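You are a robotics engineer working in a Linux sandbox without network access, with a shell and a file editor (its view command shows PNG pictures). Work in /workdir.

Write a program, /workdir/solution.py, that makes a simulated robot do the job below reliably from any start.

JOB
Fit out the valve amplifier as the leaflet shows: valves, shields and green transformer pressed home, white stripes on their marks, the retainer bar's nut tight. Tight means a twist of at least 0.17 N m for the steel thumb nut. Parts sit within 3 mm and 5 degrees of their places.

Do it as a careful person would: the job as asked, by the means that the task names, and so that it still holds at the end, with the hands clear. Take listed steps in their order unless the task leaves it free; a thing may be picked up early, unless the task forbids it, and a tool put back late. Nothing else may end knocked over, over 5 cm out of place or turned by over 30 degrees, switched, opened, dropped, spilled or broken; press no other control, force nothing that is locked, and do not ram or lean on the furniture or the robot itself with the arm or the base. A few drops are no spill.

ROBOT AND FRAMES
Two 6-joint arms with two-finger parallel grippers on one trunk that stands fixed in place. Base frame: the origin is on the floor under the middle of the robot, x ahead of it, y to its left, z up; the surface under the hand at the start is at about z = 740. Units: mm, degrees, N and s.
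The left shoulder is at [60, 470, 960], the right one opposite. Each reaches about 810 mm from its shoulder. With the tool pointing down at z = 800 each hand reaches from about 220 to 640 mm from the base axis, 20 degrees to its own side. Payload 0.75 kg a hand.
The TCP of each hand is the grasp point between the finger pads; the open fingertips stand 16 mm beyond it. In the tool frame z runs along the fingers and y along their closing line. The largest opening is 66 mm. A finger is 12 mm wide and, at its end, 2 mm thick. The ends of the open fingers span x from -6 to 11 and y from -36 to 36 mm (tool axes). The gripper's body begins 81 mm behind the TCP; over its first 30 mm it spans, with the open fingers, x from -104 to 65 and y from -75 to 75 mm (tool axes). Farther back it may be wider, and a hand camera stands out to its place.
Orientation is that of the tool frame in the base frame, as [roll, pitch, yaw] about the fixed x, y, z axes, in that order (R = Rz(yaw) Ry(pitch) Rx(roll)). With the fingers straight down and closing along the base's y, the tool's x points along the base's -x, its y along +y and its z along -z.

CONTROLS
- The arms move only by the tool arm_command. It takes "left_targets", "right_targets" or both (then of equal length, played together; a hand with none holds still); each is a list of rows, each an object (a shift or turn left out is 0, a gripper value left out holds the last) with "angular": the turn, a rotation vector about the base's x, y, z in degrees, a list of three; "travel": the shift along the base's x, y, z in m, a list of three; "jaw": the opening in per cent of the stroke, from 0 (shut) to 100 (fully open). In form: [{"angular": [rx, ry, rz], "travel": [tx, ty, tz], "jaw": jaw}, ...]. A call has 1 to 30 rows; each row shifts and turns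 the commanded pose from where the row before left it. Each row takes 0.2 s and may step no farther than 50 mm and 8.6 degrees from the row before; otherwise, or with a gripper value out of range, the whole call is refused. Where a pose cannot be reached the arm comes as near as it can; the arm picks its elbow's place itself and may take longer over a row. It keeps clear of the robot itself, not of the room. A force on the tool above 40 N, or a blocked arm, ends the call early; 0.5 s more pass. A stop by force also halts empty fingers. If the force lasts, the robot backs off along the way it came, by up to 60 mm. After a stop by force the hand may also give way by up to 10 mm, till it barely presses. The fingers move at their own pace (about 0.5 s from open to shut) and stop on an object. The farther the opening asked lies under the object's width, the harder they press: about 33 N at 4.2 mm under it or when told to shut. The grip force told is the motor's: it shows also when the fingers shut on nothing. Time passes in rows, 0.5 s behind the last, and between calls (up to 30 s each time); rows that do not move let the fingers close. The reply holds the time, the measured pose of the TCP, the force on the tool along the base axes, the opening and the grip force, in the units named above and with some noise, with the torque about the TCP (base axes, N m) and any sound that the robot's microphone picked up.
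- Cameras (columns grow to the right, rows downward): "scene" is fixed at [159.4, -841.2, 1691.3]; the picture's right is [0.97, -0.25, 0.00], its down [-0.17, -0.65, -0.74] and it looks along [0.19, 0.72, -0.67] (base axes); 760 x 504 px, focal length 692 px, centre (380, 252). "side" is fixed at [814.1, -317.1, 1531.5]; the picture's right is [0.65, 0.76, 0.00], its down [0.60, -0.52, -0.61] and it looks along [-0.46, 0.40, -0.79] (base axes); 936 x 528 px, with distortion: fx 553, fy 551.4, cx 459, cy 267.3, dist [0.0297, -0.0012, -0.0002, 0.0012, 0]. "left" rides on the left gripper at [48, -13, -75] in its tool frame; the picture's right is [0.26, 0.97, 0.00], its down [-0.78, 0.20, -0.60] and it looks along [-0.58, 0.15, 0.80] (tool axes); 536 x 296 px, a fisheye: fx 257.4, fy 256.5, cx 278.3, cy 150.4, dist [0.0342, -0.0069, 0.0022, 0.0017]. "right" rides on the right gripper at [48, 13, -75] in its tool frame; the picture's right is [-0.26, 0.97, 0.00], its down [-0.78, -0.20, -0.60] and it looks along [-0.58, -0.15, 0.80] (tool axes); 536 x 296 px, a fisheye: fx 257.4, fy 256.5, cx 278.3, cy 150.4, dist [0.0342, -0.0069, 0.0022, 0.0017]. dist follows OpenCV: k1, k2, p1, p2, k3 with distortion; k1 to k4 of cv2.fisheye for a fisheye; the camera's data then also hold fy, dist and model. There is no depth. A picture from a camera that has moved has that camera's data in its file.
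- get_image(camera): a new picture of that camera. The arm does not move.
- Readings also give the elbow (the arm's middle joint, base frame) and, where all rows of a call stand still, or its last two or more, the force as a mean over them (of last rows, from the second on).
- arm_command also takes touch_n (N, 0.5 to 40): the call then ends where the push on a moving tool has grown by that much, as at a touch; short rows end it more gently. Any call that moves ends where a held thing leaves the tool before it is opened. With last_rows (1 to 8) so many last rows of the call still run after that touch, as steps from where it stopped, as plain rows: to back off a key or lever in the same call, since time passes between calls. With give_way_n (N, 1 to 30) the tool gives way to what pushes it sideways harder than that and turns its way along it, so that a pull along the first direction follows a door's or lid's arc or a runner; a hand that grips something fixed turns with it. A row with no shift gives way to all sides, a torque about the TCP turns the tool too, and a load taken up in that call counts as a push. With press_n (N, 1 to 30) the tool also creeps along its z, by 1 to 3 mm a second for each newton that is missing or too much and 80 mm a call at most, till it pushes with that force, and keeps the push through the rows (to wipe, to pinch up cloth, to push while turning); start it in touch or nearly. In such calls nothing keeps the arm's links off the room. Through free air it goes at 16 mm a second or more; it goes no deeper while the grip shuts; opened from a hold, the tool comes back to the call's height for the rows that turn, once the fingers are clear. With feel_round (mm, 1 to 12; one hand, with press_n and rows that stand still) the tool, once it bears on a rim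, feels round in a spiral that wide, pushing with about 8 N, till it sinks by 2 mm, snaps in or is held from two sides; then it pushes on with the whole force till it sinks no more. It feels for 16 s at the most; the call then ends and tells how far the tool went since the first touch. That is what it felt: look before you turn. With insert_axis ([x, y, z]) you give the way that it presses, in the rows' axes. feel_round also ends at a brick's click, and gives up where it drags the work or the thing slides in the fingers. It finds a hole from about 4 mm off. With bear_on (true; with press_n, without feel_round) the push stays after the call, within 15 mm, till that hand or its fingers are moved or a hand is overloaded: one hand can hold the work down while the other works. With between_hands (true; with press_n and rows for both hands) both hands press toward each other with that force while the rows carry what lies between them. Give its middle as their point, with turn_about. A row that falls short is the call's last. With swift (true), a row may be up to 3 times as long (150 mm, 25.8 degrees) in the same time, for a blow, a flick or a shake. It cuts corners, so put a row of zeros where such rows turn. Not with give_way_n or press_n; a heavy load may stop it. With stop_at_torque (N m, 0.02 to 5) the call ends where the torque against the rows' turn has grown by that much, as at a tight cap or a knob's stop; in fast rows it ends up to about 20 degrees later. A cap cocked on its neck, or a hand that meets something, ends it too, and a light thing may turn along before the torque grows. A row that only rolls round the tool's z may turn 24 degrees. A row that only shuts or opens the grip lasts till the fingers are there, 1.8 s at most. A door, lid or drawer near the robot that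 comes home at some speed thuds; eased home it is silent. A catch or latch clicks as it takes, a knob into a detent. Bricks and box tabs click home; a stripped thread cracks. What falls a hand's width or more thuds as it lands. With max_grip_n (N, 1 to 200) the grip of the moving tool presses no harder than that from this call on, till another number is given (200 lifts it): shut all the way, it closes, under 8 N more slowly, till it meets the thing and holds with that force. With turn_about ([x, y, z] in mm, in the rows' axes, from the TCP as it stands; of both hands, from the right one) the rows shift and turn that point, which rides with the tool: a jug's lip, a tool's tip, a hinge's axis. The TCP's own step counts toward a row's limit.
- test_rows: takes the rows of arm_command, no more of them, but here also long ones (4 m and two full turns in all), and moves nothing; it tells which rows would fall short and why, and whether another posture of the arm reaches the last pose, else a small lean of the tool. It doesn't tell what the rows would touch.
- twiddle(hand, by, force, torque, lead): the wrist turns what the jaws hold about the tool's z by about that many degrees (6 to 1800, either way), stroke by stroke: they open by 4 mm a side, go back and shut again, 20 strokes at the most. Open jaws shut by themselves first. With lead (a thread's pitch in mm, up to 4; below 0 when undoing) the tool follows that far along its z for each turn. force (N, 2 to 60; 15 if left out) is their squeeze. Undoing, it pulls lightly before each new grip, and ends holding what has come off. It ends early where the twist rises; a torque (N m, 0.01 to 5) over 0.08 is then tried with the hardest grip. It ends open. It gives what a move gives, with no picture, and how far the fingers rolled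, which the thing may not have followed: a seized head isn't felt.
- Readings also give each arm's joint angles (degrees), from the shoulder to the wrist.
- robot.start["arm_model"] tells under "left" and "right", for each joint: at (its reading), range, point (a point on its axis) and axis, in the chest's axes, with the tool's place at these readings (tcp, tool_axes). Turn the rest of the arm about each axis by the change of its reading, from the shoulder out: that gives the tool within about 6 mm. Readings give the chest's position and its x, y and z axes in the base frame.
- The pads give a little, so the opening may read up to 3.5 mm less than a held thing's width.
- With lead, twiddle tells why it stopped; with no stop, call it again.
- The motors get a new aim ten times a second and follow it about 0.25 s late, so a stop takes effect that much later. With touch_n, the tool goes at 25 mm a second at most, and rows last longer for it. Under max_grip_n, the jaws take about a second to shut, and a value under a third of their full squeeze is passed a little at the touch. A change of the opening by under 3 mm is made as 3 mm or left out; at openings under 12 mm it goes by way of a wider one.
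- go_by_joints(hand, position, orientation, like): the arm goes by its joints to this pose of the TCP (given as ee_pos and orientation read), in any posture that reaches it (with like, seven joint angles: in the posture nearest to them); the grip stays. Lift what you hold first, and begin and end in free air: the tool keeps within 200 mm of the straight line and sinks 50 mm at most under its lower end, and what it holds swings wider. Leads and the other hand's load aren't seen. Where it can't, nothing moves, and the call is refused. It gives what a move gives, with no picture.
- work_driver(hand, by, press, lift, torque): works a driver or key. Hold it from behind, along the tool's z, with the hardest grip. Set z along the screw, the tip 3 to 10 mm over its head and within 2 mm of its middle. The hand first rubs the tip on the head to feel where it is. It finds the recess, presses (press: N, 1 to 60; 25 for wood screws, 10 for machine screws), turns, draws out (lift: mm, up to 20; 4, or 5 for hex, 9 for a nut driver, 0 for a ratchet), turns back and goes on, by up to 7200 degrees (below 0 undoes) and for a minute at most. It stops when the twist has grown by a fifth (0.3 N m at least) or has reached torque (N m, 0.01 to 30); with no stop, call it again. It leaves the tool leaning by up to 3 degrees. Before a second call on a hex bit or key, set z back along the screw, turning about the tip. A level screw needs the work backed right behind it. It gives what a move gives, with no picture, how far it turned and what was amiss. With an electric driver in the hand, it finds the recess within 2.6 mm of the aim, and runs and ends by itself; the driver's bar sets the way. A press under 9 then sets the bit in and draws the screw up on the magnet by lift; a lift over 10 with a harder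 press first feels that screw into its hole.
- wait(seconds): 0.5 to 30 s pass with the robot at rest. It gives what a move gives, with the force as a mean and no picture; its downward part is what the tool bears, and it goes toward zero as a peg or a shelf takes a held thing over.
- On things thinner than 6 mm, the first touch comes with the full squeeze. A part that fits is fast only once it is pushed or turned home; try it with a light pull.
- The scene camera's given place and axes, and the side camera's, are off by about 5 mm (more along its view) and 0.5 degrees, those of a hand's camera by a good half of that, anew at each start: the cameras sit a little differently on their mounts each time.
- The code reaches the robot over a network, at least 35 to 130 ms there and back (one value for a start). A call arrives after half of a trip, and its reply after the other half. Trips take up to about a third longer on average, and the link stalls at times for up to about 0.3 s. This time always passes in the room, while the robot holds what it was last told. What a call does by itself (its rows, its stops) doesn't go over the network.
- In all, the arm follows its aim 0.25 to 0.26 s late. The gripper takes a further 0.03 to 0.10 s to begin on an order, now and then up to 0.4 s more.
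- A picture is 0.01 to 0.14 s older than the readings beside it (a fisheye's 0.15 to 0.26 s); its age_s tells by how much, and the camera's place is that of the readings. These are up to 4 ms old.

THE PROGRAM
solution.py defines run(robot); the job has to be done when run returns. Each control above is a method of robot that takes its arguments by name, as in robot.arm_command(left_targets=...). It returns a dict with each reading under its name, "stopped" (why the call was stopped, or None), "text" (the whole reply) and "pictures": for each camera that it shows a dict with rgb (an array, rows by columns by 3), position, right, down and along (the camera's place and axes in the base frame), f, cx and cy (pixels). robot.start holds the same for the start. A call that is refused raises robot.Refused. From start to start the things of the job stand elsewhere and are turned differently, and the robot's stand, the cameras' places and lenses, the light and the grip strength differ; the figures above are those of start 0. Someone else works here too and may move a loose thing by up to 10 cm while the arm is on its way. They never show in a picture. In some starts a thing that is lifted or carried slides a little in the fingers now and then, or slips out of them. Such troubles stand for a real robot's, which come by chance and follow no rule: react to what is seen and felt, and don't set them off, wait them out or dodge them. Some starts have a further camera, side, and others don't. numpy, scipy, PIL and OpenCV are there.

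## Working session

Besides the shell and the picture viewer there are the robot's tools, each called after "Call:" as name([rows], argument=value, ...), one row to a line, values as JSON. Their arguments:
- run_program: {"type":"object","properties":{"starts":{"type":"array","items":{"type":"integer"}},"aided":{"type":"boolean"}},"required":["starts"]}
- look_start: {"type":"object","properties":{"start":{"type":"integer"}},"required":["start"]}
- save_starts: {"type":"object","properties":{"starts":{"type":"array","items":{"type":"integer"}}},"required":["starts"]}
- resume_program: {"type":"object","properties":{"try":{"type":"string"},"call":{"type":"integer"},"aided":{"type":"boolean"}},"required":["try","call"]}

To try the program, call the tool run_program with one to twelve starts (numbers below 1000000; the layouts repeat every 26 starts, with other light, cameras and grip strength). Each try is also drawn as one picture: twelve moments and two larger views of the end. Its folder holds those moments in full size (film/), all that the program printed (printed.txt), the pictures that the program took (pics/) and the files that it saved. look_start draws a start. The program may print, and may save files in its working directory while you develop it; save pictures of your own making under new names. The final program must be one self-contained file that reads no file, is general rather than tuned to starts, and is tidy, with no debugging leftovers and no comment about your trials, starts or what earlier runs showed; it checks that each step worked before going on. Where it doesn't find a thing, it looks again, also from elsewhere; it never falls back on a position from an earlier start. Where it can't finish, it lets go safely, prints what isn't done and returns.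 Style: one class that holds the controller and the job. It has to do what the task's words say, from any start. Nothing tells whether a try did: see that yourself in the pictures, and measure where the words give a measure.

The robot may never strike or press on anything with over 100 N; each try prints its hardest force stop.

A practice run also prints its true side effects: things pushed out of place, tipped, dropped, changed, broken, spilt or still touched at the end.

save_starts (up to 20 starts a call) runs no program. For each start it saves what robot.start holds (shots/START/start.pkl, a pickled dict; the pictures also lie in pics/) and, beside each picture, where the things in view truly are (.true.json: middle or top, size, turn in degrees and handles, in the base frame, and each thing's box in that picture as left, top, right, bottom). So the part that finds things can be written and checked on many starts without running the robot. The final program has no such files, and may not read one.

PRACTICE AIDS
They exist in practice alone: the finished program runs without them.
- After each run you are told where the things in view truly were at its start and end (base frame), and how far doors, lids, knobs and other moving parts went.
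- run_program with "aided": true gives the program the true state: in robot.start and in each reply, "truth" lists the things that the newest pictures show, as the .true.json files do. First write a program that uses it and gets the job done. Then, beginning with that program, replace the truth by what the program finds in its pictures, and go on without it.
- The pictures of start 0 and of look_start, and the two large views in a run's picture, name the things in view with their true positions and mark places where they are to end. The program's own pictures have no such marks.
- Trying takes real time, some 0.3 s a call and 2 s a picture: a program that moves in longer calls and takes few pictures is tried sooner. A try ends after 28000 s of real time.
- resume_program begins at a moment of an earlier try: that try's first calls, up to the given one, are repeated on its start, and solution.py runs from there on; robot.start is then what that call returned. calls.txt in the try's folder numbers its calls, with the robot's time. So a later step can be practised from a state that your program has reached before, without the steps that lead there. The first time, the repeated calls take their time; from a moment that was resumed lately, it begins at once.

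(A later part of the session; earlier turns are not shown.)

```bash
cd /workdir; ls; ls src dev; wc -l src/*; cat src/00_head.py src/05_init.py src/10_arm.py
```

```text
dev
pics
runs
shots
solution.py
src
start0
dev:
V.pkl
V2.pkl
ba1.py
ba2.py
ba3.py
ba_amp.py
base.py
build.py
cam.py
cmdfit.py
cmdfit2.py
cmdfit3.py
e1.py
e10.py
e11.py
e12.py
e13.py
e14.py
e15.py
e16.py
e17.py
e2.py
e3.py
e4.py
e5.py
e6.py
e7.py
e8.py
e9.py
ed.py
feas.py
feas2.py
fr.py
fr2.py
fr3.py
harness.py
lib.py
mont.py
ortho.py
plan_plot.py
plot.py
reach.py
sag.py
st.py
survey.py
survey.txt
sv.py
sweep.py
t1.py
t10.py
t11.py
t12.py
t13.py
t14.py
t15.py
t2.py
t3.py
t4.py
t5.py
t6.py
t7.py
t8.py
t9.py
t_amp.py
tips.py
tips2.py
tq.py
tr.py
tr2.py
tr3.py
v1.png
v2.png
views.py
vw.py

src:
00_head.py
05_init.py
10_arm.py
20_see.py
30_amp.py
35_parts.py
40_survey.py
50_plan.py
60_grasp.py
70_handle.py
75_fit.py
80_job.py
   144 src/00_head.py
    14 src/05_init.py
   271 src/10_arm.py
   157 src/20_see.py
   206 src/30_amp.py
   224 src/35_parts.py
    52 src/40_survey.py
    90 src/50_plan.py
   146 src/60_grasp.py
   204 src/70_handle.py
   209 src/75_fit.py
    29 src/80_job.py
  1746 total
"""Fits out the valve amplifier with two soft arms and their hand cameras.

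Lengths are in mm, angles in degrees.  The arms are calibrated on the amplifier
itself, and all places are kept in that calibrated frame.
"""
import re
from types import SimpleNamespace as Record

import cv2
import numpy as np
from scipy import ndimage
from scipy.spatial.transform import Rotation

SIDES = ("left", "right")
UP = np.array([0.0, 0.0, 1.0])
TABLE = 740.0

# The arms: link lengths, joint ranges, friction band (half, degrees), stiffness (N m a degree),
# sag (degrees for each m of the hand's lever) and the middle of the pads in the tool frame.
UPPER_ARM, FOREARM, HAND, ELBOW_BEND = 305.94, 300.0, 200.0, 11.31
JOINT_LOW = np.array([-165.0, -95.0, 20.0, -160.0, 7.0, -163.0])
JOINT_HIGH = np.array([165.0, 69.3, 168.0, 160.0, 118.0, 163.0])
FRICTION = np.array([0.14, 1.07, 0.41, 0.17, 0.18, 0.17])
STIFFNESS = np.array([2.5, 2.6, 6.0, 0.6, 0.8, 0.5])
RUN_UP = np.array([0.6, 0.0, 0.0, 1.2, 1.2, 0.0])
FELT, SHOULDER_ZERO = np.array([False, True, True, False, False, False]), 0.3
SAG = np.array([0.0, 2.06, 0.57, 3.0, 2.6, 0.0])
PAD = np.array([3.0, 0.0, 6.0])
STROKE = 66.0
# The front and the top of the beam that carries the arms.
BEAM_FRONT, BEAM_TOP = 184.0, 840.0

# Outline of a fingertip as its camera sees it, in tool axes, y from the pad.
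FINGER_OUTLINE = np.array([[13.7, 14.45, -12.0], [7.7, 3.45, 16.0], [7.7, 0.0, 16.0], [-1.5, 0.0, 16.0], [-14.6, 3.6, -20.0]])
# Cross sections of a finger: z, x from and to, y from and to.
FINGER_SECTIONS = np.array([[16, -2, 10, 0, 2], [0, -8, 12, 1, 8], [-20, -17, 17, 3, 18], [-45, -27, 29, 5, 25], [-66, -20, 20, 6, 25]], float)
# The rest of the hand as boxes: x, y and z from and to.
HAND_BOXES = [(-20, 20, -76, 76, -95, -68), (-38, 20, -27, 27, -130, -95), (-112, -55, -30, 30, -130, -90), (-55, -38, -20, 20, -130, -105),
              (20, 62, -24, 24, -92, -70), (-30, 30, -30, 30, -215, -130)]

# The amplifier in its own frame: x along the rows of sockets, the marks point to -y.
DECK, DECK_HALF, RIM = 790.0, np.array([111.7, 74.5]), 802.0
SOCKETS = {"green": [(80.0, -41.0)], "large": [(74.0, 41.0), (0.0, 41.0)], "small": [(26.0, -41.0), (-26.0, -41.0), (-78.0, -41.0)]}
RINGS = {"green": (9.8, 17.5), "large": (9.8, 17.5), "small": (6.3, 11.7)}
POST, POST_SHOULDER, POST_TOP = (37.0, 41.0), 884.0, 905.0
PITCH, NUT_RUN = 1.0, 6.0
MAINS, MAINS_HALF, MAINS_TOP = (-77.0, 41.0), (31.0, 28.0), 850.0

# The parts: radius, height, where the pads may take them (along the heading, above the foot),
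# how far along the fingers, and the height of the foot at home.
SHAPES = {
    "small": Record(radius=10.4, height=56.0, grips=[(0, 27), (0, 35), (0, 43)], depth=6.0, home=795.5),
    "large": Record(radius=16.5, height=95.0, grips=[(0, 44), (0, 59), (0, 74)], depth=6.0, home=791.5),
    "green": Record(radius=16.5, height=61.0, grips=[(0, 30), (0, 42), (0, 54)], depth=6.0, home=791.5),
    "shield": Record(radius=14.0, height=66.0, grips=[(0, 32), (0, 45), (0, 58)], depth=6.0, home=790.0),
    "bar": Record(radius=17.0, height=8.0, grips=[(-36, 5), (-45, 5), (36, 5)], depth=12.0, home=POST_SHOULDER),
    "nut": Record(radius=12.0, height=14.0, grips=[(0, 11.0)], depth=12.0, home=POST_SHOULDER + 8.0),
}
NAMES = {"small": "small valve", "large": "large valve", "green": "green transformer", "shield": "shield", "bar": "retainer bar", "nut": "thumb nut"}
COUNTS = {"green": 1, "large": 2, "small": 3, "shield": 3, "bar": 1, "nut": 1}
BAR_HALF, BAY_HALF = 56.0, 215.0
FIELD_LOW, FIELD_STEP, FIELD_SIZE = np.array([200.0, -640.0, TABLE]), 6.0, (100, 210, 28)
LEANS, TURN_STEP, OPENING = np.arange(-60.0, 76.0, 5.0), 7.5, 11.0
TURNED = ("green", "large", "nut")


class Trouble(Exception):
    """A step did not work out; the message says which."""


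def spin(axis, angle):
    """Rotation matrix about the x (0), y (1) or z (2) axis; angle may be an array."""
    angle = np.radians(angle)
    i, j = (axis + 1) % 3, (axis + 2) % 3
    matrix = np.zeros(np.shape(angle) + (3, 3))
    matrix[..., axis, axis] = 1.0
    matrix[..., i, i] = matrix[..., j, j] = np.cos(angle)
    matrix[..., j, i] = np.sin(angle)
    matrix[..., i, j] = -np.sin(angle)
    return matrix


def twist(vector):
    return cv2.Rodrigues(np.radians(np.asarray(vector, float)))[0]


def untwist(matrix):
    return Rotation.from_matrix(matrix).as_rotvec(degrees=True)


def attitude(heading, lean):
    """Tool axes with the fingers level with each other, pointing `lean` away from straight down."""
    return spin(2, heading) @ spin(1, -np.asarray(lean, float)) @ np.diag([-1.0, 1.0, -1.0])


def wrap(angle):
    return (angle + 180.0) % 360.0 - 180.0


def unit(vectors):
    return vectors / (np.linalg.norm(vectors, axis=-1, keepdims=True) + 1e-12)


def bearing(vector):
    return np.degrees(np.arctan2(vector[..., 1], vector[..., 0]))


def compass(angle):
    angle = np.radians(angle)
    return np.stack([np.cos(angle), np.sin(angle), np.zeros_like(angle)], -1)


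def rings(*circles, at=0.0):
    """Points on level circles, each given by its radius and height."""
    return np.vstack([radius * compass(np.arange(0.0, 360.0, 7.5)) + (at, 0.0, z) for radius, z in circles])


def slab(half_x, half_y, *heights):
    return np.array([(x, y, z) for x in (-half_x, half_x) for y in (-half_y, half_y) for z in heights])


# How the things look, as convex pieces: points, the layer that is higher inside, edge points, slack in mm.
LOOKS = {
    "small": [(rings((10.1, 43.5), (7.5, 49.5), (1.5, 53.0)), "-light", 20, 0.1), (rings((6.5, 17.0), (6.5, 43.0)), "-light", 24, 1.0)],
    "large": [(rings((16.5, 11.0), (16.5, 31.0)), "-light", 24, 0.1), (rings((9.5, 31.0), (9.5, 79.0)), "-light", 16, 2.0),
              (rings(*((15.5 * np.cos(a), 79.0 + 15.5 * np.sin(a)) for a in np.linspace(0.0, 1.5, 9))), "-light", 24, 0.1)],
    "green": [(rings((16.5, 11.0), (16.5, 61.0)), "green", 48, 0.1)],
    "shield": [(rings((13.8, 0.0), (13.8, 64.5), (12.3, 66.0)), "any", 32, 0.2), (rings((12.3, 66.0)), "any", 16, 0.2), (rings((5.65, 66.0)), "-light", 24, 0.0)],
    "nut": [(rings((12.0, 4.0), (12.0, 14.0)), "any", 20, 0.3), (rings((11.7, 14.0)), "any", 16, 0.3), (rings((3.0, 14.0)), "-light", 16, 0.1)],
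    "bar": [(slab(BAR_HALF, 17.0, 0.0, 8.0), "warm", 48, 0.1), (rings((13.0, 8.0), at=-37.0), "any", 12, 0.1),
            (rings((13.0, 8.0), at=37.0), "any", 12, 0.1), (rings((3.3, 8.0)), "-light", 8, 0.1)],
    "rack": [(slab(105.0, 55.0, 0.0, 22.0), "warm", 64, 0.5)],
}
# The stripes on the keyed parts: radii, heights, degrees to clear ground beside them, and how squarely they must be seen.
STRIPES = {"large": [(16.7, np.linspace(14.0, 28.0, 6), 13, 0.4), (16.0, np.linspace(48.0, 72.0, 6), 11, 0.9)],
           "green": [(16.7, np.linspace(20.0, 56.0, 6), 13, 0.4), (np.linspace(9.0, 14.0, 6), 61.0, 22, 0.35)]}
# What gives a thing away: the height of a spot on its axis, a layer, its least value there, and the step of the search.
TELLTALES = {"small": (33.0, "-light", 0.17, 2.5), "large": (22.0, "-light", 0.25, 3.0), "green": (40.0, "green", 0.25, 4.0),
             "shield": (66.0, "-light", 0.3, 2.5), "nut": (14.0, "-light", 0.2, 1.5), "bar": (8.0, "warm", 0.4, 4.0), "rack": (22.0, "warm", 0.55, 8.0)}


class Fitter:
    """The controller and the job."""

    def __init__(self, robot):
        self.robot = robot
        self.arms = {side: self.make_arm(side) for side in SIDES}
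        self.sounds = []
        self.take_readings(robot.start)
        self.middle = 0.0
        self.amp = None
        self.sightings = []
        self.parts, self.fixtures, self.back = [], [], 700.0
        self.front, self.field, self.outlines = 240.0, np.full(FIELD_SIZE, 99.0, np.float32), {}
        self.body = self.body_cloud()
        for arm in self.arms.values():
            arm.grey = np.full(3, 140.0, np.float32)

    # ---------------------------------------------------------------- kinematics

    def make_arm(self, side):
        return Record(side=side, sign=-1.0 if side == "left" else 1.0,
                      shoulder=np.array([60.0, 470.0 if side == "left" else -470.0, 960.0]),
                      error=np.zeros(15), mount=None, tips=[], slid=np.zeros(6), aim=None, joints=None, gap=STROKE, holds=None, view=None)

    @staticmethod
    def forward(arm, joints):
        """Tool place and axes, and a point and the axis of each joint."""
        axes, place, points, directions = np.eye(3), arm.shoulder, [], []
        links = ((0, 0, 0), (60.0, 0, 300.0), (0, 0, FOREARM), (0, 0, 0), (0, 0, 0), (0, 0, HAND))
        for angle, axis, link in zip(joints, (2, 1, 1, 2, 1, 2), links):
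            sign = arm.sign if axis == 2 else 1.0
            points.append(place)
            directions.append(sign * axes[:, axis])
            axes = axes @ spin(axis, sign * angle)
            place = place + axes @ link
        return place, axes, np.array(points), np.array(directions)

    @staticmethod
    def inverse(arm, place, axes, near=None):
        """Joint angles for one tool pose or many, with the wrist turned as `near` has it, and the stretch."""
        wrist = place - axes[..., 2] * HAND - arm.shoulder
        stretch = np.linalg.norm(wrist, axis=-1)
        span = np.minimum(stretch, UPPER_ARM + FOREARM - 0.01)
        lift = np.degrees(np.arccos((UPPER_ARM ** 2 + span ** 2 - FOREARM ** 2) / (2 * UPPER_ARM * span)))
        bend = np.degrees(np.arccos((span ** 2 - UPPER_ARM ** 2 - FOREARM ** 2) / (2 * UPPER_ARM * FOREARM)))
        shoulder = np.degrees(np.arccos(wrist[..., 2] / stretch)) - lift - ELBOW_BEND
        elbow = bend + ELBOW_BEND
        rest = np.swapaxes(spin(2, bearing(wrist)) @ spin(1, shoulder + elbow), -1, -2) @ axes
        roll = arm.sign * bearing(rest[..., 2])
        pitch = np.degrees(np.arccos(np.clip(rest[..., 2, 2], -1, 1)))
        turn = arm.sign * np.degrees(np.arctan2(rest[..., 2, 1], -rest[..., 2, 0]))
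        flip = np.abs(wrap(roll - (0.0 if near is None else near[3]))) > (135.0 if near is None else 90.0)
        joints = [arm.sign * bearing(wrist), shoulder, elbow, wrap(roll + 180 * flip), np.where(flip, -pitch, pitch), wrap(turn + 180 * flip)]
        return np.stack(joints, -1), stretch

    def levers(self, arm, joints):
        """How far the weight of the hand bears on the shoulder, elbow and wrist, in m beyond the usual."""
        place, _, points, directions = self.forward(arm, joints)
        lever = -np.cross(directions, place - points)[:, 2] / 1000.0
        return lever[[1, 2, 4]] - (0.55, 0.35, 0.08)

    def offsets(self, arm, joints):
        """What the joints truly stand at, less what they read."""
        offsets = arm.error[:6].copy()
        offsets[[1, 2, 4]] += arm.error[6:9] * self.levers(arm, joints)
        return offsets

    def tool_pose(self, arm, joints=None):
        joints = arm.joints if joints is None else joints
        return self.forward(arm, joints + self.offsets(arm, joints))[:2]

    def joints_for(self, arm, place, axes, near=None):
        joints = self.inverse(arm, place, axes, near)[0]
        return joints - self.offsets(arm, joints - arm.error[:6])

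    # ---------------------------------------------------------------- motion

    def take_readings(self, reply):
        for arm in self.arms.values():
            read = np.delete(np.array(reply[arm.side + "_joint angles"], float), 2)
            axes = Rotation.from_euler("xyz", reply[arm.side + "_orientation"], degrees=True).as_matrix()
            fine = self.inverse(arm, np.array(reply[arm.side + "_ee_pos"], float), axes, read)[0]
            arm.joints = fine if np.abs(fine - read).max() < 2.0 else read
            arm.gap = reply[arm.side + "_gripper_width"]
            arm.aim = arm.joints if arm.aim is None else arm.aim
        self.reply = reply
        self.sounds += re.findall("snap|pop", " ".join(re.findall("heard.*", reply.get("text", ""))))

    def commanded(self, arm, aim):
        """The pose to ask for, so that the joints aim at these angles in spite of their sag."""
        place, axes, points, directions = self.forward(arm, aim)
        sag = -SAG * np.cross(directions, place - 80.0 * axes[:, 2] - points)[:, 2] / 1000.0
        sag[1] -= 1.78 * np.cross(directions[1], points[2] - points[1])[2] / 1000.0
        return self.forward(arm, aim - sag)[:2]

    def send(self, arm, aims, jaw=None, rest=0, **options):
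        """Carries the motors' aim through these joint angles; tells why the arm stopped early, if so."""
        rows, aim = [], arm.aim
        before = self.commanded(arm, aim)
        for aim in aims:
            after = self.commanded(arm, aim)
            shift, turn = after[0] - before[0], untwist(after[1] @ before[1].T)
            parts = int(max(np.linalg.norm(shift) / 49.0, np.linalg.norm(turn) / 8.5)) + 1
            rows += [{"travel": (shift / parts / 1000.0).tolist(), "angular": (turn / parts).tolist()} for _ in range(parts)]
            before, arm.slid = after, np.zeros(6)
        rows += [{"travel": [0.0, 0.0, 0.0]} for _ in range(rest)]
        if jaw is not None:
            rows[0]["jaw"] = float(np.clip(100.0 * jaw / STROKE, 0.0, 100.0))
        for first in range(0, len(rows), 30):
            self.take_readings(self.robot.arm_command(**{arm.side + "_targets": rows[first:first + 30]}, **options))
            short = max(map(float, re.findall(r"short by ([\d.]+) mm", self.reply["text"])), default=0.0)
            if self.reply["stopped"] or short > 4.0:
                arm.aim = arm.joints
                return self.reply["stopped"] or "out of reach"
        arm.aim = aim
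        return None

    def follow(self, arm, path, **options):
        """Moves through these joint angles in free air, leading each joint by its friction."""
        self.feel_trail(arm)
        start = last = arm.joints
        lead = np.where((arm.slid != 0) & ~FELT, arm.slid, np.clip(arm.aim - start, -FRICTION, FRICTION))
        arm.aim, aims = np.where(FELT, arm.aim, start + lead), []
        for joints in path:
            moves = np.abs(joints - last) > (0.02, 0.06, 0.06, 0.06, 0.06, 0.1)
            lead = np.where(moves, np.sign(joints - last) * FRICTION, lead)
            last = np.where(moves, joints, last)
            aims.append(last + lead)
        stopped = self.send(arm, aims, **options)
        if stopped:
            raise Trouble(f"the {arm.side} arm was stopped: {stopped}")
        arm.slid = lead * ((np.abs(arm.joints - start) > 0.3) & (np.sign(arm.joints - start) == np.sign(lead)))

    def straight(self, arm, place, axes, step=20.0, start=None):
        """Joint angles along a straight line of the tool."""
        joints = arm.joints if start is None else start
        here, now = self.tool_pose(arm, joints)
        turn = untwist(axes @ now.T)
        count = int(max(np.linalg.norm(place - here) / step, np.linalg.norm(turn) / 6.0)) + 1
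        path = []
        for share in np.arange(1, count + 1) / count:
            joints = self.joints_for(arm, here + share * (place - here), twist(share * turn) @ now, joints)
            path.append(joints)
        return path

    def swing(self, arm, goal, start=None):
        """Joint angles from here to a goal, all joints together, easing in and out."""
        start = arm.joints if start is None else start
        way = np.linalg.norm(self.forward(arm, goal)[0] - self.forward(arm, start)[0])
        count = int(max(way / 35.0, np.max(np.abs(goal - start) / (5, 5, 7, 10, 7, 9)))) + 2
        shares = np.arange(1, count + 1) / count
        return [start + (goal - start) * share for share in shares - 0.06 * np.sin(2 * np.pi * shares)]

    def move(self, arm, place, axes, step=20.0, **options):
        self.follow(arm, self.straight(arm, place, axes, step), **options)

    def spot(self, arm, point=PAD):
        """Where a point of the tool frame is now."""
        place, axes = self.tool_pose(arm)
        return place + axes @ point

    def slopes(self, arm, spot):
        """How far a spot that rides with the hand goes for a degree of each joint."""
        _, _, points, directions = self.forward(arm, arm.joints + self.offsets(arm, arm.joints))
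        return np.radians(np.cross(directions, spot - points).T)

    def fine_change(self, arm, spot, shift):
        """Joint changes that shift a spot a little, with the sticky elbow held still."""
        slopes = self.slopes(arm, spot) * (1, 1, 0, 1, 1, 0)
        return np.linalg.solve(slopes.T @ slopes + np.diag([0.05, 0.05, 1, 0.2, 0.05, 1]), slopes.T @ shift)

    def settle(self, arm, point, goal, within=1.2, height=1.8):
        """Brings a point of the tool frame to rest near a goal in free air."""
        for attempt in range(5):
            place, axes = self.tool_pose(arm)
            miss = goal - place - axes @ point
            if np.hypot(*miss[:2]) < within + 0.2 * attempt and abs(miss[2]) < height + 0.2 * attempt:
                return
            if np.linalg.norm(miss) > 5.0:
                self.move(arm, place + miss, axes, 8.0, rest=2)
            else:
                self.follow(arm, [arm.joints + self.fine_change(arm, goal, miss * (0.8, 0.8, abs(miss[2]) > 0.7 * height))], rest=1)

    def aim_over(self, arm, point, goal):
        """Brings a point to where the shoulder alone leads it down to a goal; as the joints stick, each try takes a run-up."""
        aim = np.where(RUN_UP > 0, arm.joints + FRICTION, arm.aim)
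        for attempt in range(9):
            here = self.spot(arm, point)
            slopes = self.slopes(arm, here)
            level = np.eye(3) - np.outer(slopes[:, 1], UP) / slopes[2, 1]
            miss, slopes = level @ (goal - here), level @ slopes * (RUN_UP > 0)
            if np.linalg.norm(miss) < 0.6 + 0.07 * attempt:
                return
            change = np.linalg.solve(slopes.T @ slopes + np.diag([0.5, 1, 1, 0.2, 0.1, 1]), slopes.T @ miss)
            aim = aim + change * (0.5 if attempt else 0.8)
            self.send(arm, [aim - RUN_UP * share for share in (1.0, 0.5, 0.0)], rest=1)

    def set_jaw(self, arm, gap, rest=3):
        self.send(arm, [], jaw=gap, rest=rest)

    # ---------------------------------------------------------------- touch

    def strain(self, arm, spot, force):
        """How far the joints give when the arm pushes down on a spot with this force."""
        return np.degrees(self.slopes(arm, spot)).T @ (-UP * force) / 1000.0 / STIFFNESS

    def bearing_on(self, arm, spot, joints, force):
        """The aim at which the arm, held at these angles, pushes down on a spot with this force."""
        return joints + self.strain(arm, spot, force) + FRICTION * (0, 1, 0, 0, 0, 0)

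    def relax(self, arm, push=0.0):
        """Takes the strain off the arm, but for this share of the shoulder's friction, downward."""
        self.feel_trail(arm)
        aim = arm.joints + push * FRICTION * np.eye(6)[1]
        if np.abs(aim - arm.aim).max() > 0.1:
            self.send(arm, [aim], rest=1)

    def lower(self, arm, point, goal, axes):
        """Lets a point of the hand down to just over a goal in stages; tells whether nothing held it up."""
        while self.spot(arm, point)[2] > goal[2] + 5.0:
            stage = np.append(goal[:2], max(self.spot(arm, point)[2] - 15.0, goal[2] + 2.5))
            self.move(arm, stage - axes @ point, axes, 6.0, rest=2)
            if self.spot(arm, point)[2] > stage[2] + 5.0:
                self.relax(arm)
                return False
        return True

    def feel_trail(self, arm):
        """Blends what their torques tell of the shoulder's and the elbow's aim into what is believed of it."""
        place, axes, points, directions = self.forward(arm, arm.joints)
        force = np.array(self.reply.get(arm.side + "_mean force") or self.reply[arm.side + "_force"], float)
        torques = self.reply[arm.side + "_torque"] + np.cross(place - HAND * axes[:, 2] - points, force) / 1000.0
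        news = arm.joints - np.sum(torques * directions, axis=1) / STIFFNESS - arm.aim
        bend = news[2] - 0.7 * np.clip(news[2], -0.4, 0.4)
        lift = news[1] + SHOULDER_ZERO + 0.5 * bend
        arm.aim = arm.aim + (0.0, 0.45 * np.clip(lift, -0.5, 0.5) + lift - np.clip(lift, -0.9, 0.9) - 0.5 * bend, bend, 0.0, 0.0, 0.0)

    def touch_down(self, arm, point, goal, steer=True):
        """Lets a point of the hand sink toward a goal with a light push at most; gives the height that is left."""
        step = 5.0
        for _ in range(12):
            here = self.spot(arm, point)
            if here[2] < goal[2] + 0.5:
                break
            self.feel_trail(arm)
            if steer:
                change = self.fine_change(arm, here, np.append(np.clip(goal - here, -1.5, 1.5)[:2], -step))
            else:
                change = np.eye(6)[1] * step / -self.slopes(arm, here)[2, 1]
            self.send(arm, [np.where(np.abs(change) > 0.02, arm.joints + change + np.sign(change) * FRICTION, arm.aim)], rest=2)
            if here[2] - self.spot(arm, point)[2] > 0.8:
                step = 5.0
            elif step > 5.0:
                break
            else:
                step = 9.0
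        return self.spot(arm, point)[2] - goal[2]

    def seek(self, arm, point, goal, widest):
        """Slides a lightly pressed point round a goal in a widening spiral; tells whether it dropped."""
        here = self.spot(arm, point)
        base, bias = arm.joints + self.fine_change(arm, here, (goal - here) * (1, 1, 0) - 2.0 * UP), np.zeros(3)
        for first in range(1, int(10 * widest) - 8, 4):
            steps = np.arange(first, first + 4.0)
            spots = (0.8 + 0.1 * steps)[:, None] * compass(30.0 * steps)
            changes = [self.fine_change(arm, here, spot + bias) for spot in spots]
            self.send(arm, [self.bearing_on(arm, here, base + change + 0.8 * np.sign(change) * FRICTION * (1, 0, 0, 1, 1, 0), 2.0) for change in changes])
            if self.spot(arm, point)[2] < here[2] - 2.0:
                return True
            bias = np.clip(bias + 0.4 * (goal + spots[-1] - self.spot(arm, point)) * (1, 1, 0), -3.0, 3.0)
        return False

    def land(self, arm, point, mouth, depth, widest=3.5):
        """Sets a point of the held part down at a mouth and feels for it; gives how far the point has sunk in."""
        self.aim_over(arm, point, mouth)
        self.touch_down(arm, point, mouth - 3.5 * UP, False)
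        if self.spot(arm, point)[2] < mouth[2] - 3.0 or self.seek(arm, point, mouth, widest):
            self.touch_down(arm, point, np.append(self.spot(arm, point)[:2], mouth[2] - depth))
        return mouth[2] - self.spot(arm, point)[2]

    def press(self, arm, point, home):
        """Pushes straight down ever harder till a sound tells that the part is in, or no more is allowed."""
        base, heard = arm.joints, len(self.sounds)
        for force in (6.0, 10.0, 13.0, 16.0, 19.0, 22.0, 25.0, 28.0):
            stopped = self.send(arm, [self.bearing_on(arm, home, base, force)], rest=2)
            miss = self.spot(arm, point) - home
            if self.sounds[heard:] or stopped or miss[2] < -7.0 or np.hypot(*miss[:2]) > 7.0:
                break
```

```bash
cd /workdir; cat src/20_see.py src/30_amp.py
```

```text
    # ---------------------------------------------------------------- pictures

    def look(self, arm):
        return self.make_view(arm, self.robot.get_image(camera=arm.side)["pictures"][arm.side])

    def make_view(self, arm, picture):
        left, _, right = np.linalg.svd(np.array([picture[key] for key in ("right", "down", "along")], float).T)
        place, axes = self.forward(arm, arm.joints)[:2]
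        view = Record(arm=arm, joints=arm.joints.copy(), gap=arm.gap, rgb=picture["rgb"], layers={},
                      mount=((np.array(picture["position"], float) - place) @ axes, axes.T @ left @ right),
                      focal=np.array([picture["f"], picture.get("fy", picture["f"])]),
                      centre=np.array([picture["cx"], picture["cy"]]) - 0.5, lens=np.array(picture["dist"], float))
        arm.mount, arm.view = arm.mount or view.mount, view
        self.place_view(view)
        return view

    @staticmethod
    def mounted(arm, mount=None):
        """Place and axes of a hand's camera in its tool frame."""
        place, axes = mount or arm.mount
        return place + axes @ arm.error[9:12], axes @ twist(arm.error[12:15])

    def place_view(self, view):
        view.tool = self.tool_pose(view.arm, view.joints)
        place, axes = self.mounted(view.arm, view.mount)
        view.place, view.axes = view.tool[0] + view.tool[1] @ place, view.tool[1] @ axes

    @staticmethod
    def project(view, points, pose=None):
        place, axes = pose or (view.place, view.axes)
        seen = ((points - place).reshape(-1, 3) @ axes).reshape(np.broadcast_shapes(np.shape(points), np.shape(place)))
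        off_axis = np.hypot(seen[..., 0], seen[..., 1]) + 1e-9
        angle = np.arctan2(off_axis, seen[..., 2])
        square, k = np.minimum(angle * angle, 2.0), view.lens
        bent = angle * (1 + square * (k[0] + square * (k[1] + square * (k[2] + square * k[3]))))
        return seen[..., :2] * (bent / off_axis)[..., None] * view.focal + view.centre

    @staticmethod
    def rays(view, pixels):
        flat = (np.asarray(pixels, float) - view.centre) / view.focal
        angle = bent = np.linalg.norm(flat, axis=-1) + 1e-12
        for _ in range(6):
            square, k = angle * angle, view.lens
            angle = bent / (1 + square * (k[0] + square * (k[1] + square * (k[2] + square * k[3]))))
        return np.concatenate([flat * (np.sin(angle) / bent)[..., None], np.cos(angle)[..., None]], -1) @ view.axes.T

    def on_level(self, view, pixels, height):
        rays = self.rays(view, pixels)
        return view.place + rays * ((height - view.place[2]) / np.minimum(rays[..., 2:], -0.05))

    @staticmethod
    def sample(image, pixels):
        """Reads a picture between its pixels; outside of it all is zero."""
        flat = np.clip(pixels, -9.0, 9999.0).astype(np.float32).reshape(-1, 2)
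        padded = np.concatenate([flat, np.zeros((-len(flat) % 512 or 512, 2), np.float32)]).reshape(-1, 512, 2)
        values = cv2.remap(image, padded, None, cv2.INTER_LINEAR).reshape((-1,) + image.shape[2:])
        return values[:len(flat)].reshape(pixels.shape[:-1] + image.shape[2:])

    @staticmethod
    def finger_points(gap, sections=FINGER_SECTIONS):
        """Corners of both fingers' cross sections in the tool frame."""
        one = np.array([[x, gap / 2 + y, z] for z, x0, x1, y0, y1 in sections for x in (x0, x1) for y in (y0, y1)])
        return one, one * (1, -1, 1)

    def open_area(self, view):
        """One where the picture shows the room, zero on the fingers and outside of the lens."""
        mask = np.ones(view.rgb.shape[:2], np.uint8)
        for finger in self.finger_points(view.gap):
            corners = self.project(view, finger, self.mounted(view.arm, view.mount))
            for first in range(0, len(corners) - 4, 4):
                cv2.fillConvexPoly(mask, cv2.convexHull(np.rint(corners[first:first + 8]).astype(np.int32)), 0)
        rows, columns = np.indices(mask.shape)
        mask[np.hypot(columns - view.centre[0], rows - view.centre[1]) > 1.04 * view.focal[0]] = 0
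        return cv2.erode(mask, np.ones((5, 5), np.uint8), borderValue=0).astype(np.float32)

    def layer(self, view, name):
        """A picture's colour measures, with the table's grey taken as white of brightness one."""
        if name not in view.layers:
            if name == "open":
                value = self.open_area(view)
            elif name == "grey":
                value = self.table_colour(view)
            else:
                colour = cv2.GaussianBlur(view.rgb / self.layer(view, "grey"), (0, 0), 0.6)
                red, green, blue = cv2.split(colour)
                total = red + green + blue + 0.15
                value = {"light": lambda: total / 3.15,
                         "any": lambda: np.sqrt(colour + 0.05),
                         "vivid": lambda: 3.0 * np.ptp(colour, axis=2) / total + np.maximum(0.6 - total / 3.15, 0.0),
                         "white": lambda: np.minimum(np.minimum(red, green), blue),
                         "red": lambda: 3.0 * (red - green - 1.5 * np.maximum(green - blue, 0.0)) / total,
                         "green": lambda: 3.0 * (green - red - np.maximum(blue - 0.8 * green, 0.0)) / total,
                         "warm": lambda: 3.0 * (red - blue) / total}[name]()
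            view.layers[name] = value
        return view.layers[name]

    def table_colour(self, view):
        """The commonest greyish colour among the pixels that look at the bench."""
        rows, columns = np.mgrid[0:view.rgb.shape[0]:4, 0:view.rgb.shape[1]:4]
        spots = self.on_level(view, np.stack([columns, rows], -1), TABLE)
        colours = cv2.blur(view.rgb.astype(np.float32), (3, 3))[::4, ::4]
        usable = (self.layer(view, "open")[::4, ::4] > 0) & (np.ptp(colours, axis=2) < 0.36 * colours.max(2)) & (colours.max(2) > 50)
        bench = usable & (spots[..., 0] > 245) & (spots[..., 0] < 650) & (np.abs(spots[..., 1] - self.middle) < 215)
        if bench.sum() < 300:
            return view.arm.grey
        colours = colours[bench]
        logs = np.log(colours)
        tint = np.column_stack([logs[:, 1] / 0.2, (logs[:, 0] - logs[:, 2]) / 0.05, (logs[:, 0] - logs[:, 1]) / 0.04])
        seeds = tint[::len(tint) // 60]
        alike = np.linalg.norm(tint - seeds[:, None], axis=2) < 1.2
        view.arm.grey = np.median(colours[alike[alike.sum(1).argmax()]], axis=0)
        return view.arm.grey

    def find_edges(self, image, pixels, normals, reach, least):
        """Along each normal, where the picture falls most steeply; and whether it does so clearly."""
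        steps = np.arange(-reach - 1.0, reach + 1.01, 0.5)
        profile = self.sample(image, pixels[:, None] + steps[:, None] * normals[:, None])
        fall = profile[:, :-2] - profile[:, 2:]
        fall = fall if image.ndim == 2 else np.linalg.norm(fall, axis=2)
        steps = steps[1:-1]
        best = np.clip(np.argmax(fall * np.exp(-0.4 * (steps / reach) ** 2), axis=1), 1, len(steps) - 2)
        before, peak, after = (fall[np.arange(len(best)), best + shift] for shift in (-1, 0, 1))
        fine = np.clip(0.5 * (before - after) / np.minimum(before - 2 * peak + after, -1e-6), -1, 1)
        return pixels + normals * (steps[best] + 0.5 * fine)[:, None], (peak > least) & (peak >= 0.93 * np.maximum(before, after))

    def trace(self, view, points, outward, name, least, reach, pose=None, masked=True):
        """Finds the edges that belong to outline points, on which a layer falls in the outward direction."""
        along, across = outward
        pixels = self.project(view, points, pose)
        tangents = unit(self.project(view, points + 0.1 * along, pose) - pixels)
        normals = tangents[:, ::-1] * (1, -1)
        normals *= np.sign(np.sum(normals * (self.project(view, points + 0.1 * across, pose) - pixels), axis=1))[:, None]
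        image = self.layer(view, name.lstrip("-"))
        found, clear = self.find_edges(-image if name[0] == "-" else image, pixels, normals, reach, least)
        usable = self.layer(view, "open") if masked else np.ones(image.shape[:2], np.float32)
        shown = self.sample(usable, pixels) > 0.99
        return found, normals, clear & shown & (self.sample(usable, found + normals) > 0.99), shown

    def edge_misses(self, tracks, place, axes):
        """By how many pixels the outline points of a thing at this pose miss the edges found for them."""
        return np.concatenate([np.sum((self.project(view, place + points @ axes.T) - found) * normals, axis=1) for view, points, found, normals in tracks])

    @staticmethod
    def adjust(misfit, start, mean, spread, noise, rounds=3):
        """Robust least squares with a prior; gives the values, the data's information and the misfits."""
        values = np.array(start, float)
        for _ in range(rounds):
            misses = misfit(values)
            slopes = np.column_stack([(misfit(values + step) - misses) / 0.01 for step in 0.01 * np.eye(len(values))])
            change = np.zeros(len(values))
            for _ in range(4):
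                weights = 1.0 / (noise ** 2 + (misses + slopes @ change) ** 2 / 2.0)
                information = slopes.T @ (slopes * weights[:, None])
                change = np.linalg.solve(information + np.diag(spread ** -2.0), (mean - values) / spread ** 2 - slopes.T @ (weights * misses))
            values = values + change
        return values, information, misfit(values)

    # ---------------------------------------------------------------- the amplifier and the calibration

    def on_amp(self, x, y, z, amp=None):
        place, axes = amp or self.amp
        return place + axes @ (x, y, z - DECK)

    def amp_solids(self, amp=None):
        """Rows of x, y, yaw, half length, half width, corner radius and top."""
        yaw = bearing((amp or self.amp)[1][:, 0])
        shapes = [((0, 1), *DECK_HALF, 0, DECK), (MAINS, *MAINS_HALF, 0, MAINS_TOP), (POST, 0, 0, 5.0, POST_SHOULDER), (POST, 0, 0, 3.0, POST_TOP)]
        shapes += [(spot, 0, 0, RINGS[kind][1], RIM) for kind, spots in SOCKETS.items() for spot in spots]
        return np.array([[*self.on_amp(*spot, DECK, amp)[:2], yaw, *rest] for spot, *rest in shapes])

    @staticmethod
    def distance(points, solids):
        """From each point to the nearest of the solids, which all stand on the bench."""
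        nearest = np.full(points.shape[:-1], 99.0)
        for x, y, yaw, half_x, half_y, radius, top in solids:
            dx, dy, above = points[..., 0] - x, points[..., 1] - y, points[..., 2] - top
            if half_x or half_y:
                cos, sin = compass(yaw)[:2]
                dx, dy = np.abs(dx * cos + dy * sin) - half_x, np.abs(dy * cos - dx * sin) - half_y
                aside = np.hypot(np.maximum(dx, 0), np.maximum(dy, 0)) + np.minimum(np.maximum(dx, dy), 0) - radius
            else:
                aside = np.sqrt(dx * dx + dy * dy) - radius
            outside = np.sqrt(np.maximum(aside, 0) ** 2 + np.maximum(above, 0) ** 2)
            nearest = np.minimum(nearest, outside + np.minimum(np.maximum(aside, above), 0))
        return nearest

    @staticmethod
    def in_sight(eye, points, solids, margin=0.5):
        """Whether the line from each point to the eye clears the solids."""
        way = unit(eye - points)
        start, clear = points + 7.0 * way, np.ones(len(points), bool)
        for x, y, yaw, half_x, half_y, radius, top in solids:
            length = (top + margin - start[:, 2]) / np.maximum(way[:, 2], 0.05)
            origin, ahead = (start - (x, y, 0.0)) @ spin(2, yaw)[:, :2], way @ spin(2, yaw)[:, :2] + 1e-9
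            if half_x or half_y:
                half = (np.array([half_x, half_y]) + radius + margin) * np.sign(ahead)
                enter, leave = (-half - origin) / ahead, (half - origin) / ahead
                clear &= np.maximum(np.maximum(*enter.T), 0.0) > np.minimum(np.minimum(*leave.T), length)
            else:
                nearest = np.clip(-np.sum(origin * ahead, axis=1) / np.sum(ahead * ahead, axis=1), 0.0, length)
                clear &= (length < 0.0) | (np.hypot(*(origin + nearest[:, None] * ahead).T) > radius + margin)
        return clear

    @staticmethod
    def segment(start, end, count, across):
        start, end = np.array(start, float), np.array(end, float)
        points = start + np.linspace(0.12, 0.88, count)[:, None] * (end - start)
        return points, np.tile(unit(end - start), (count, 1)), np.tile(np.array(across, float), (count, 1))

    @staticmethod
    def circle(centre, radius, count, outward=1.0):
        angles = np.arange(count) * 360.0 / count
        return np.array(centre, float) + radius * compass(angles), compass(angles + 90.0), outward * compass(angles)

    def amp_outline(self, eye):
        """Edges of the bare amplifier about the middle of its deck: points, along, outward, layer, least fall."""
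        edges = []
        for kind, spots in SOCKETS.items():
            for x, y in spots:
                inner, outer = RINGS[kind]
                edges.append((*self.circle((x, y, RIM - DECK), outer, 20), "white", 0.1))
                edges.append((*self.circle((x, y, RIM - DECK), inner, 14, -1.0), "white", 0.1))
                for side in (-1, 1) if kind != "small" else ():
                    edges.append((*self.segment((x + 2.5 * side, y - 25, 0.2), (x + 2.5 * side, y - 35, 0.2), 4, (side, 0, 0)), "white", 0.1))
        for out in ((1, 0, 0), (-1, 0, 0), (0, 1, 0), (0, -1, 0)):
            middle, half = np.append(DECK_HALF, 0) * out + (0, 1, -1.8), np.append(DECK_HALF, 0) * (1 - np.abs(out))
            facing = (eye - middle) @ out
            if facing < 0:
                edges.append((*self.segment(middle - 1.2 * half, middle + 1.2 * half, int(half.sum() / 3), out), "red", 0.08))
            elif facing > 25:
                middle = middle - 1.7 * np.array(out) - 2.1 * UP
                edges.append((*self.segment(middle - 1.2 * half, middle + 1.2 * half, int(half.sum() / 3), out), "light", 0.02))
        return edges

    def landmarks(self, view, amp):
        """The edges of the amplifier and of its fitted parts that nothing hides from a camera."""
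        place, axes = amp
        eye, groups, visible = (view.place - place) @ axes, [], []
        groups.append((None, self.amp_outline(eye)))
        for part in self.parts:
            if part.home and part.kind in ("green", "large", "shield"):
                foot = np.append(part.home, SHAPES[part.kind].home - DECK)
                groups.append((part, [(points[exposed] + foot, along[exposed], across[exposed], name, 0.05) for (points, along, across, exposed), (_, name, _, slack)
                                      in zip(self.outline(part.kind, eye - foot), LOOKS[part.kind]) if slack < 0.5]))
        for owner, edges in groups:
            others = [part.solid for part in self.parts if part is not view.arm.holds and not (owner and part.home == owner.home)]
            solids = np.vstack([self.amp_solids(amp)[1:], *others])
            for points, along, across, name, least in edges:
                free = self.in_sight(view.place, place + points @ axes.T, solids, 1.0)
                visible += [(points[free], along[free], across[free], name, least)] * int(free.any())
        return visible

    def sight_amp(self, views, amp, spread, reaches):
        """Fits the amplifier's pose to some pictures, starting from a guess."""
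        def posed(values):
            return amp[0] + values[:3], twist(values[3:]) @ amp[1]

        values, outlines = np.zeros(6), [self.landmarks(view, amp) for view in views]
        for reach in reaches:
            place, axes = posed(values)
            tracks, expected = [], 0
            for view, edges in zip(views, outlines):
                traces = [self.trace(view, place + points @ axes.T, (along @ axes.T, across @ axes.T), name, least, reach)
                          for points, along, across, name, least in edges]
                found, normals, clear, shown = (np.concatenate(column) for column in zip(*traces))
                tracks.append((view, np.vstack([edge[0] for edge in edges])[clear], found[clear], normals[clear]))
                expected += np.sum(shown)
            values, information, misses = self.adjust(lambda values: self.edge_misses(tracks, *posed(values)),
                                                      values, np.zeros(6), np.repeat(spread, 3), 0.25 * reach, 2)
        count = np.sum(np.abs(misses) < 1.0)
        return Record(view=views[0], amp=posed(values), information=information, share=count / max(expected, 20), count=count)

    def level_map(self, view, name, height, xs, ys):
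        """A layer as it would lie on a level, rows along x and columns along y, and where it is seen."""
        pixels = self.project(view, self.grid(xs, ys, height))
        return self.sample(self.layer(view, name), pixels), self.sample(self.layer(view, "open"), pixels)

    def search_amp(self, views, yaws=range(0, 360, 4)):
        """The best match of the amplifier's plan anywhere on the bench."""
        xs, ys, near = np.arange(200.0, 800.0, 3.0), np.arange(-450.0, 450.0, 3.0), np.arange(-150.0, 151.0, 3.0)
        maps = np.zeros((len(xs), len(ys), 3), np.float32)
        for view in views:
            for index, (name, height, level, gain) in enumerate((("red", DECK, 0.3, 5.0), ("white", RIM, 1.1, 4.0), ("light", DECK + 20, 0.45, 6.0))):
                values, seen = self.level_map(view, name, height, xs, ys)
                maps[..., index] += np.clip((values - level) * gain, -1, 1) * seen
        best = (-np.inf, None)
        for yaw in yaws:
            local = np.stack(np.meshgrid(near, near, indexing="ij"), -1) @ spin(2, yaw)[:2, :2]
            beyond = np.max(np.abs(local) - DECK_HALF, axis=-1)
            mains = np.max(np.abs(local - MAINS) - MAINS_HALF, axis=-1) < 0
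            plan = np.zeros(local.shape[:2] + (3,), np.float32)
            plan[..., 0] = (beyond < 0) * ~mains - 1.5 * ((beyond > 0) & (beyond < 15))
            plan[..., 2] = -1.0 * mains
            for kind, spots in SOCKETS.items():
                for spot in spots:
                    off = np.linalg.norm(local - spot, axis=-1) - RINGS[kind][1]
                    plan[off < 0, 0] = -1.0
                    plan[(off < 0) & (off > -6), 1] = 2.0
            _, score, _, (column, row) = cv2.minMaxLoc(cv2.matchTemplate(maps, plan, cv2.TM_CCORR))
            if score > best[0]:
                best = (score, (np.array([xs[row] + 150.0, ys[column] + 150.0, DECK]), spin(2, yaw)))
        return best[1]

    def sight_fingers(self, view):
        """Information on how the camera sits on the hand, from the outline of the open fingertips."""
        edges = []
        for side in (1, -1):
            corners = (FINGER_OUTLINE + (0, view.gap / 2, 0)) * (1, side, 1)
            edges += [self.segment(corners[0], corners[1], 10, (1, 0, 0)), self.segment(corners[2], corners[3], 6, (0, -side, 1)),
                      self.segment(corners[3], corners[4], 10, (-1, -side, 0))]
        points, along, across = (np.vstack(column) for column in zip(*edges))
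        place, axes = view.mount

        def posed(values):
            return place + axes @ values[:3], axes @ twist(values[3:])

        shifts = np.stack(np.meshgrid(np.arange(-7.0, 8), np.arange(-7.0, 8), np.arange(-12.0, 13, 2)), -1).reshape(-1, 3)
        normals = unit(self.project(view, points + across, view.mount) - self.project(view, points, view.mount))
        pixels = self.project(view, points - (shifts @ axes.T)[:, None], view.mount)
        light = np.log(self.layer(view, "light") + 0.1)
        contrast = np.clip(self.sample(light, pixels + 2 * normals) - self.sample(light, pixels - 2 * normals), -0.5, 0.8)
        values = np.append(shifts[contrast.sum(1).argmax()], np.zeros(3))
        for reach in (4, 2):
            found, normals, clear, _ = self.trace(view, points, (along, across), "-light", 0.05, reach, posed(values), False)
            values, information, misses = self.adjust(lambda values: np.sum((self.project(view, points, posed(values)) - found) * normals, axis=1) * clear,
                                                      values, np.zeros(6), np.array([2, 2, 4, 0.25, 0.25, 0.25]), 0.3)
        if np.sum(clear & (np.abs(misses) < 0.6)) >= 32:
            view.arm.tips.append((values, information))
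            view.arm.error[9:] = values if len(view.arm.tips) == 1 else view.arm.error[9:]
            view.layers.pop("open")
            self.place_view(view)

    @staticmethod
    def whitener(information, floor):
        """Matrix that turns a misfit into standard deviations, for data that also have this floor of noise."""
        return np.linalg.inv(np.linalg.cholesky(np.linalg.inv(information + 1e-6 * np.eye(6)) + np.diag(np.square(floor))))

    def add_sighting(self, sighting):
        view = sighting.view
        sighting.relative = ((sighting.amp[0] - view.place) @ view.axes, view.axes.T @ sighting.amp[1])
        sighting.weight = self.whitener(sighting.information, np.repeat([0.5, 0.12], 3))
        self.sightings.append(sighting)

    def calibrate(self):
        """Solves for the errors of both arms and the amplifier's pose from all sightings."""
        arms = list(self.arms.values())
        tips = [(arm, values, self.whitener(information, np.repeat([0.3, 0.1], 3))) for arm in arms for values, information in arm.tips]

        def misfit(values):
            arms[0].error, arms[1].error = values[:15].copy(), values[15:30].copy()
            self.amp = (np.append(values[30:32], DECK), spin(2, values[32]))
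            misses = [weight @ (arm.error[9:] - seen) for arm, seen, weight in tips]
            for sighting in self.sightings:
                view = sighting.view
                self.place_view(view)
                place, axes = view.place + view.axes @ sighting.relative[0], view.axes @ sighting.relative[1]
                misses.append(sighting.weight @ np.append(place - self.amp[0], np.degrees(cv2.Rodrigues(axes @ self.amp[1].T)[0])))
            return np.concatenate(misses)

        start = np.concatenate([arms[0].error, arms[1].error, self.amp[0][:2], [bearing(self.amp[1][:, 0])]])
        spread = np.concatenate([[0.8, 0.8, 0.8, 3, 3, 3, 1.5, 1.5, 1.5, 2, 2, 4, 0.25, 0.25, 0.25]] * 2 + [[100, 100, 30]])
        return self.adjust(misfit, start, np.append(np.zeros(30), start[30:]), spread, 1.0, 2)[2]
```

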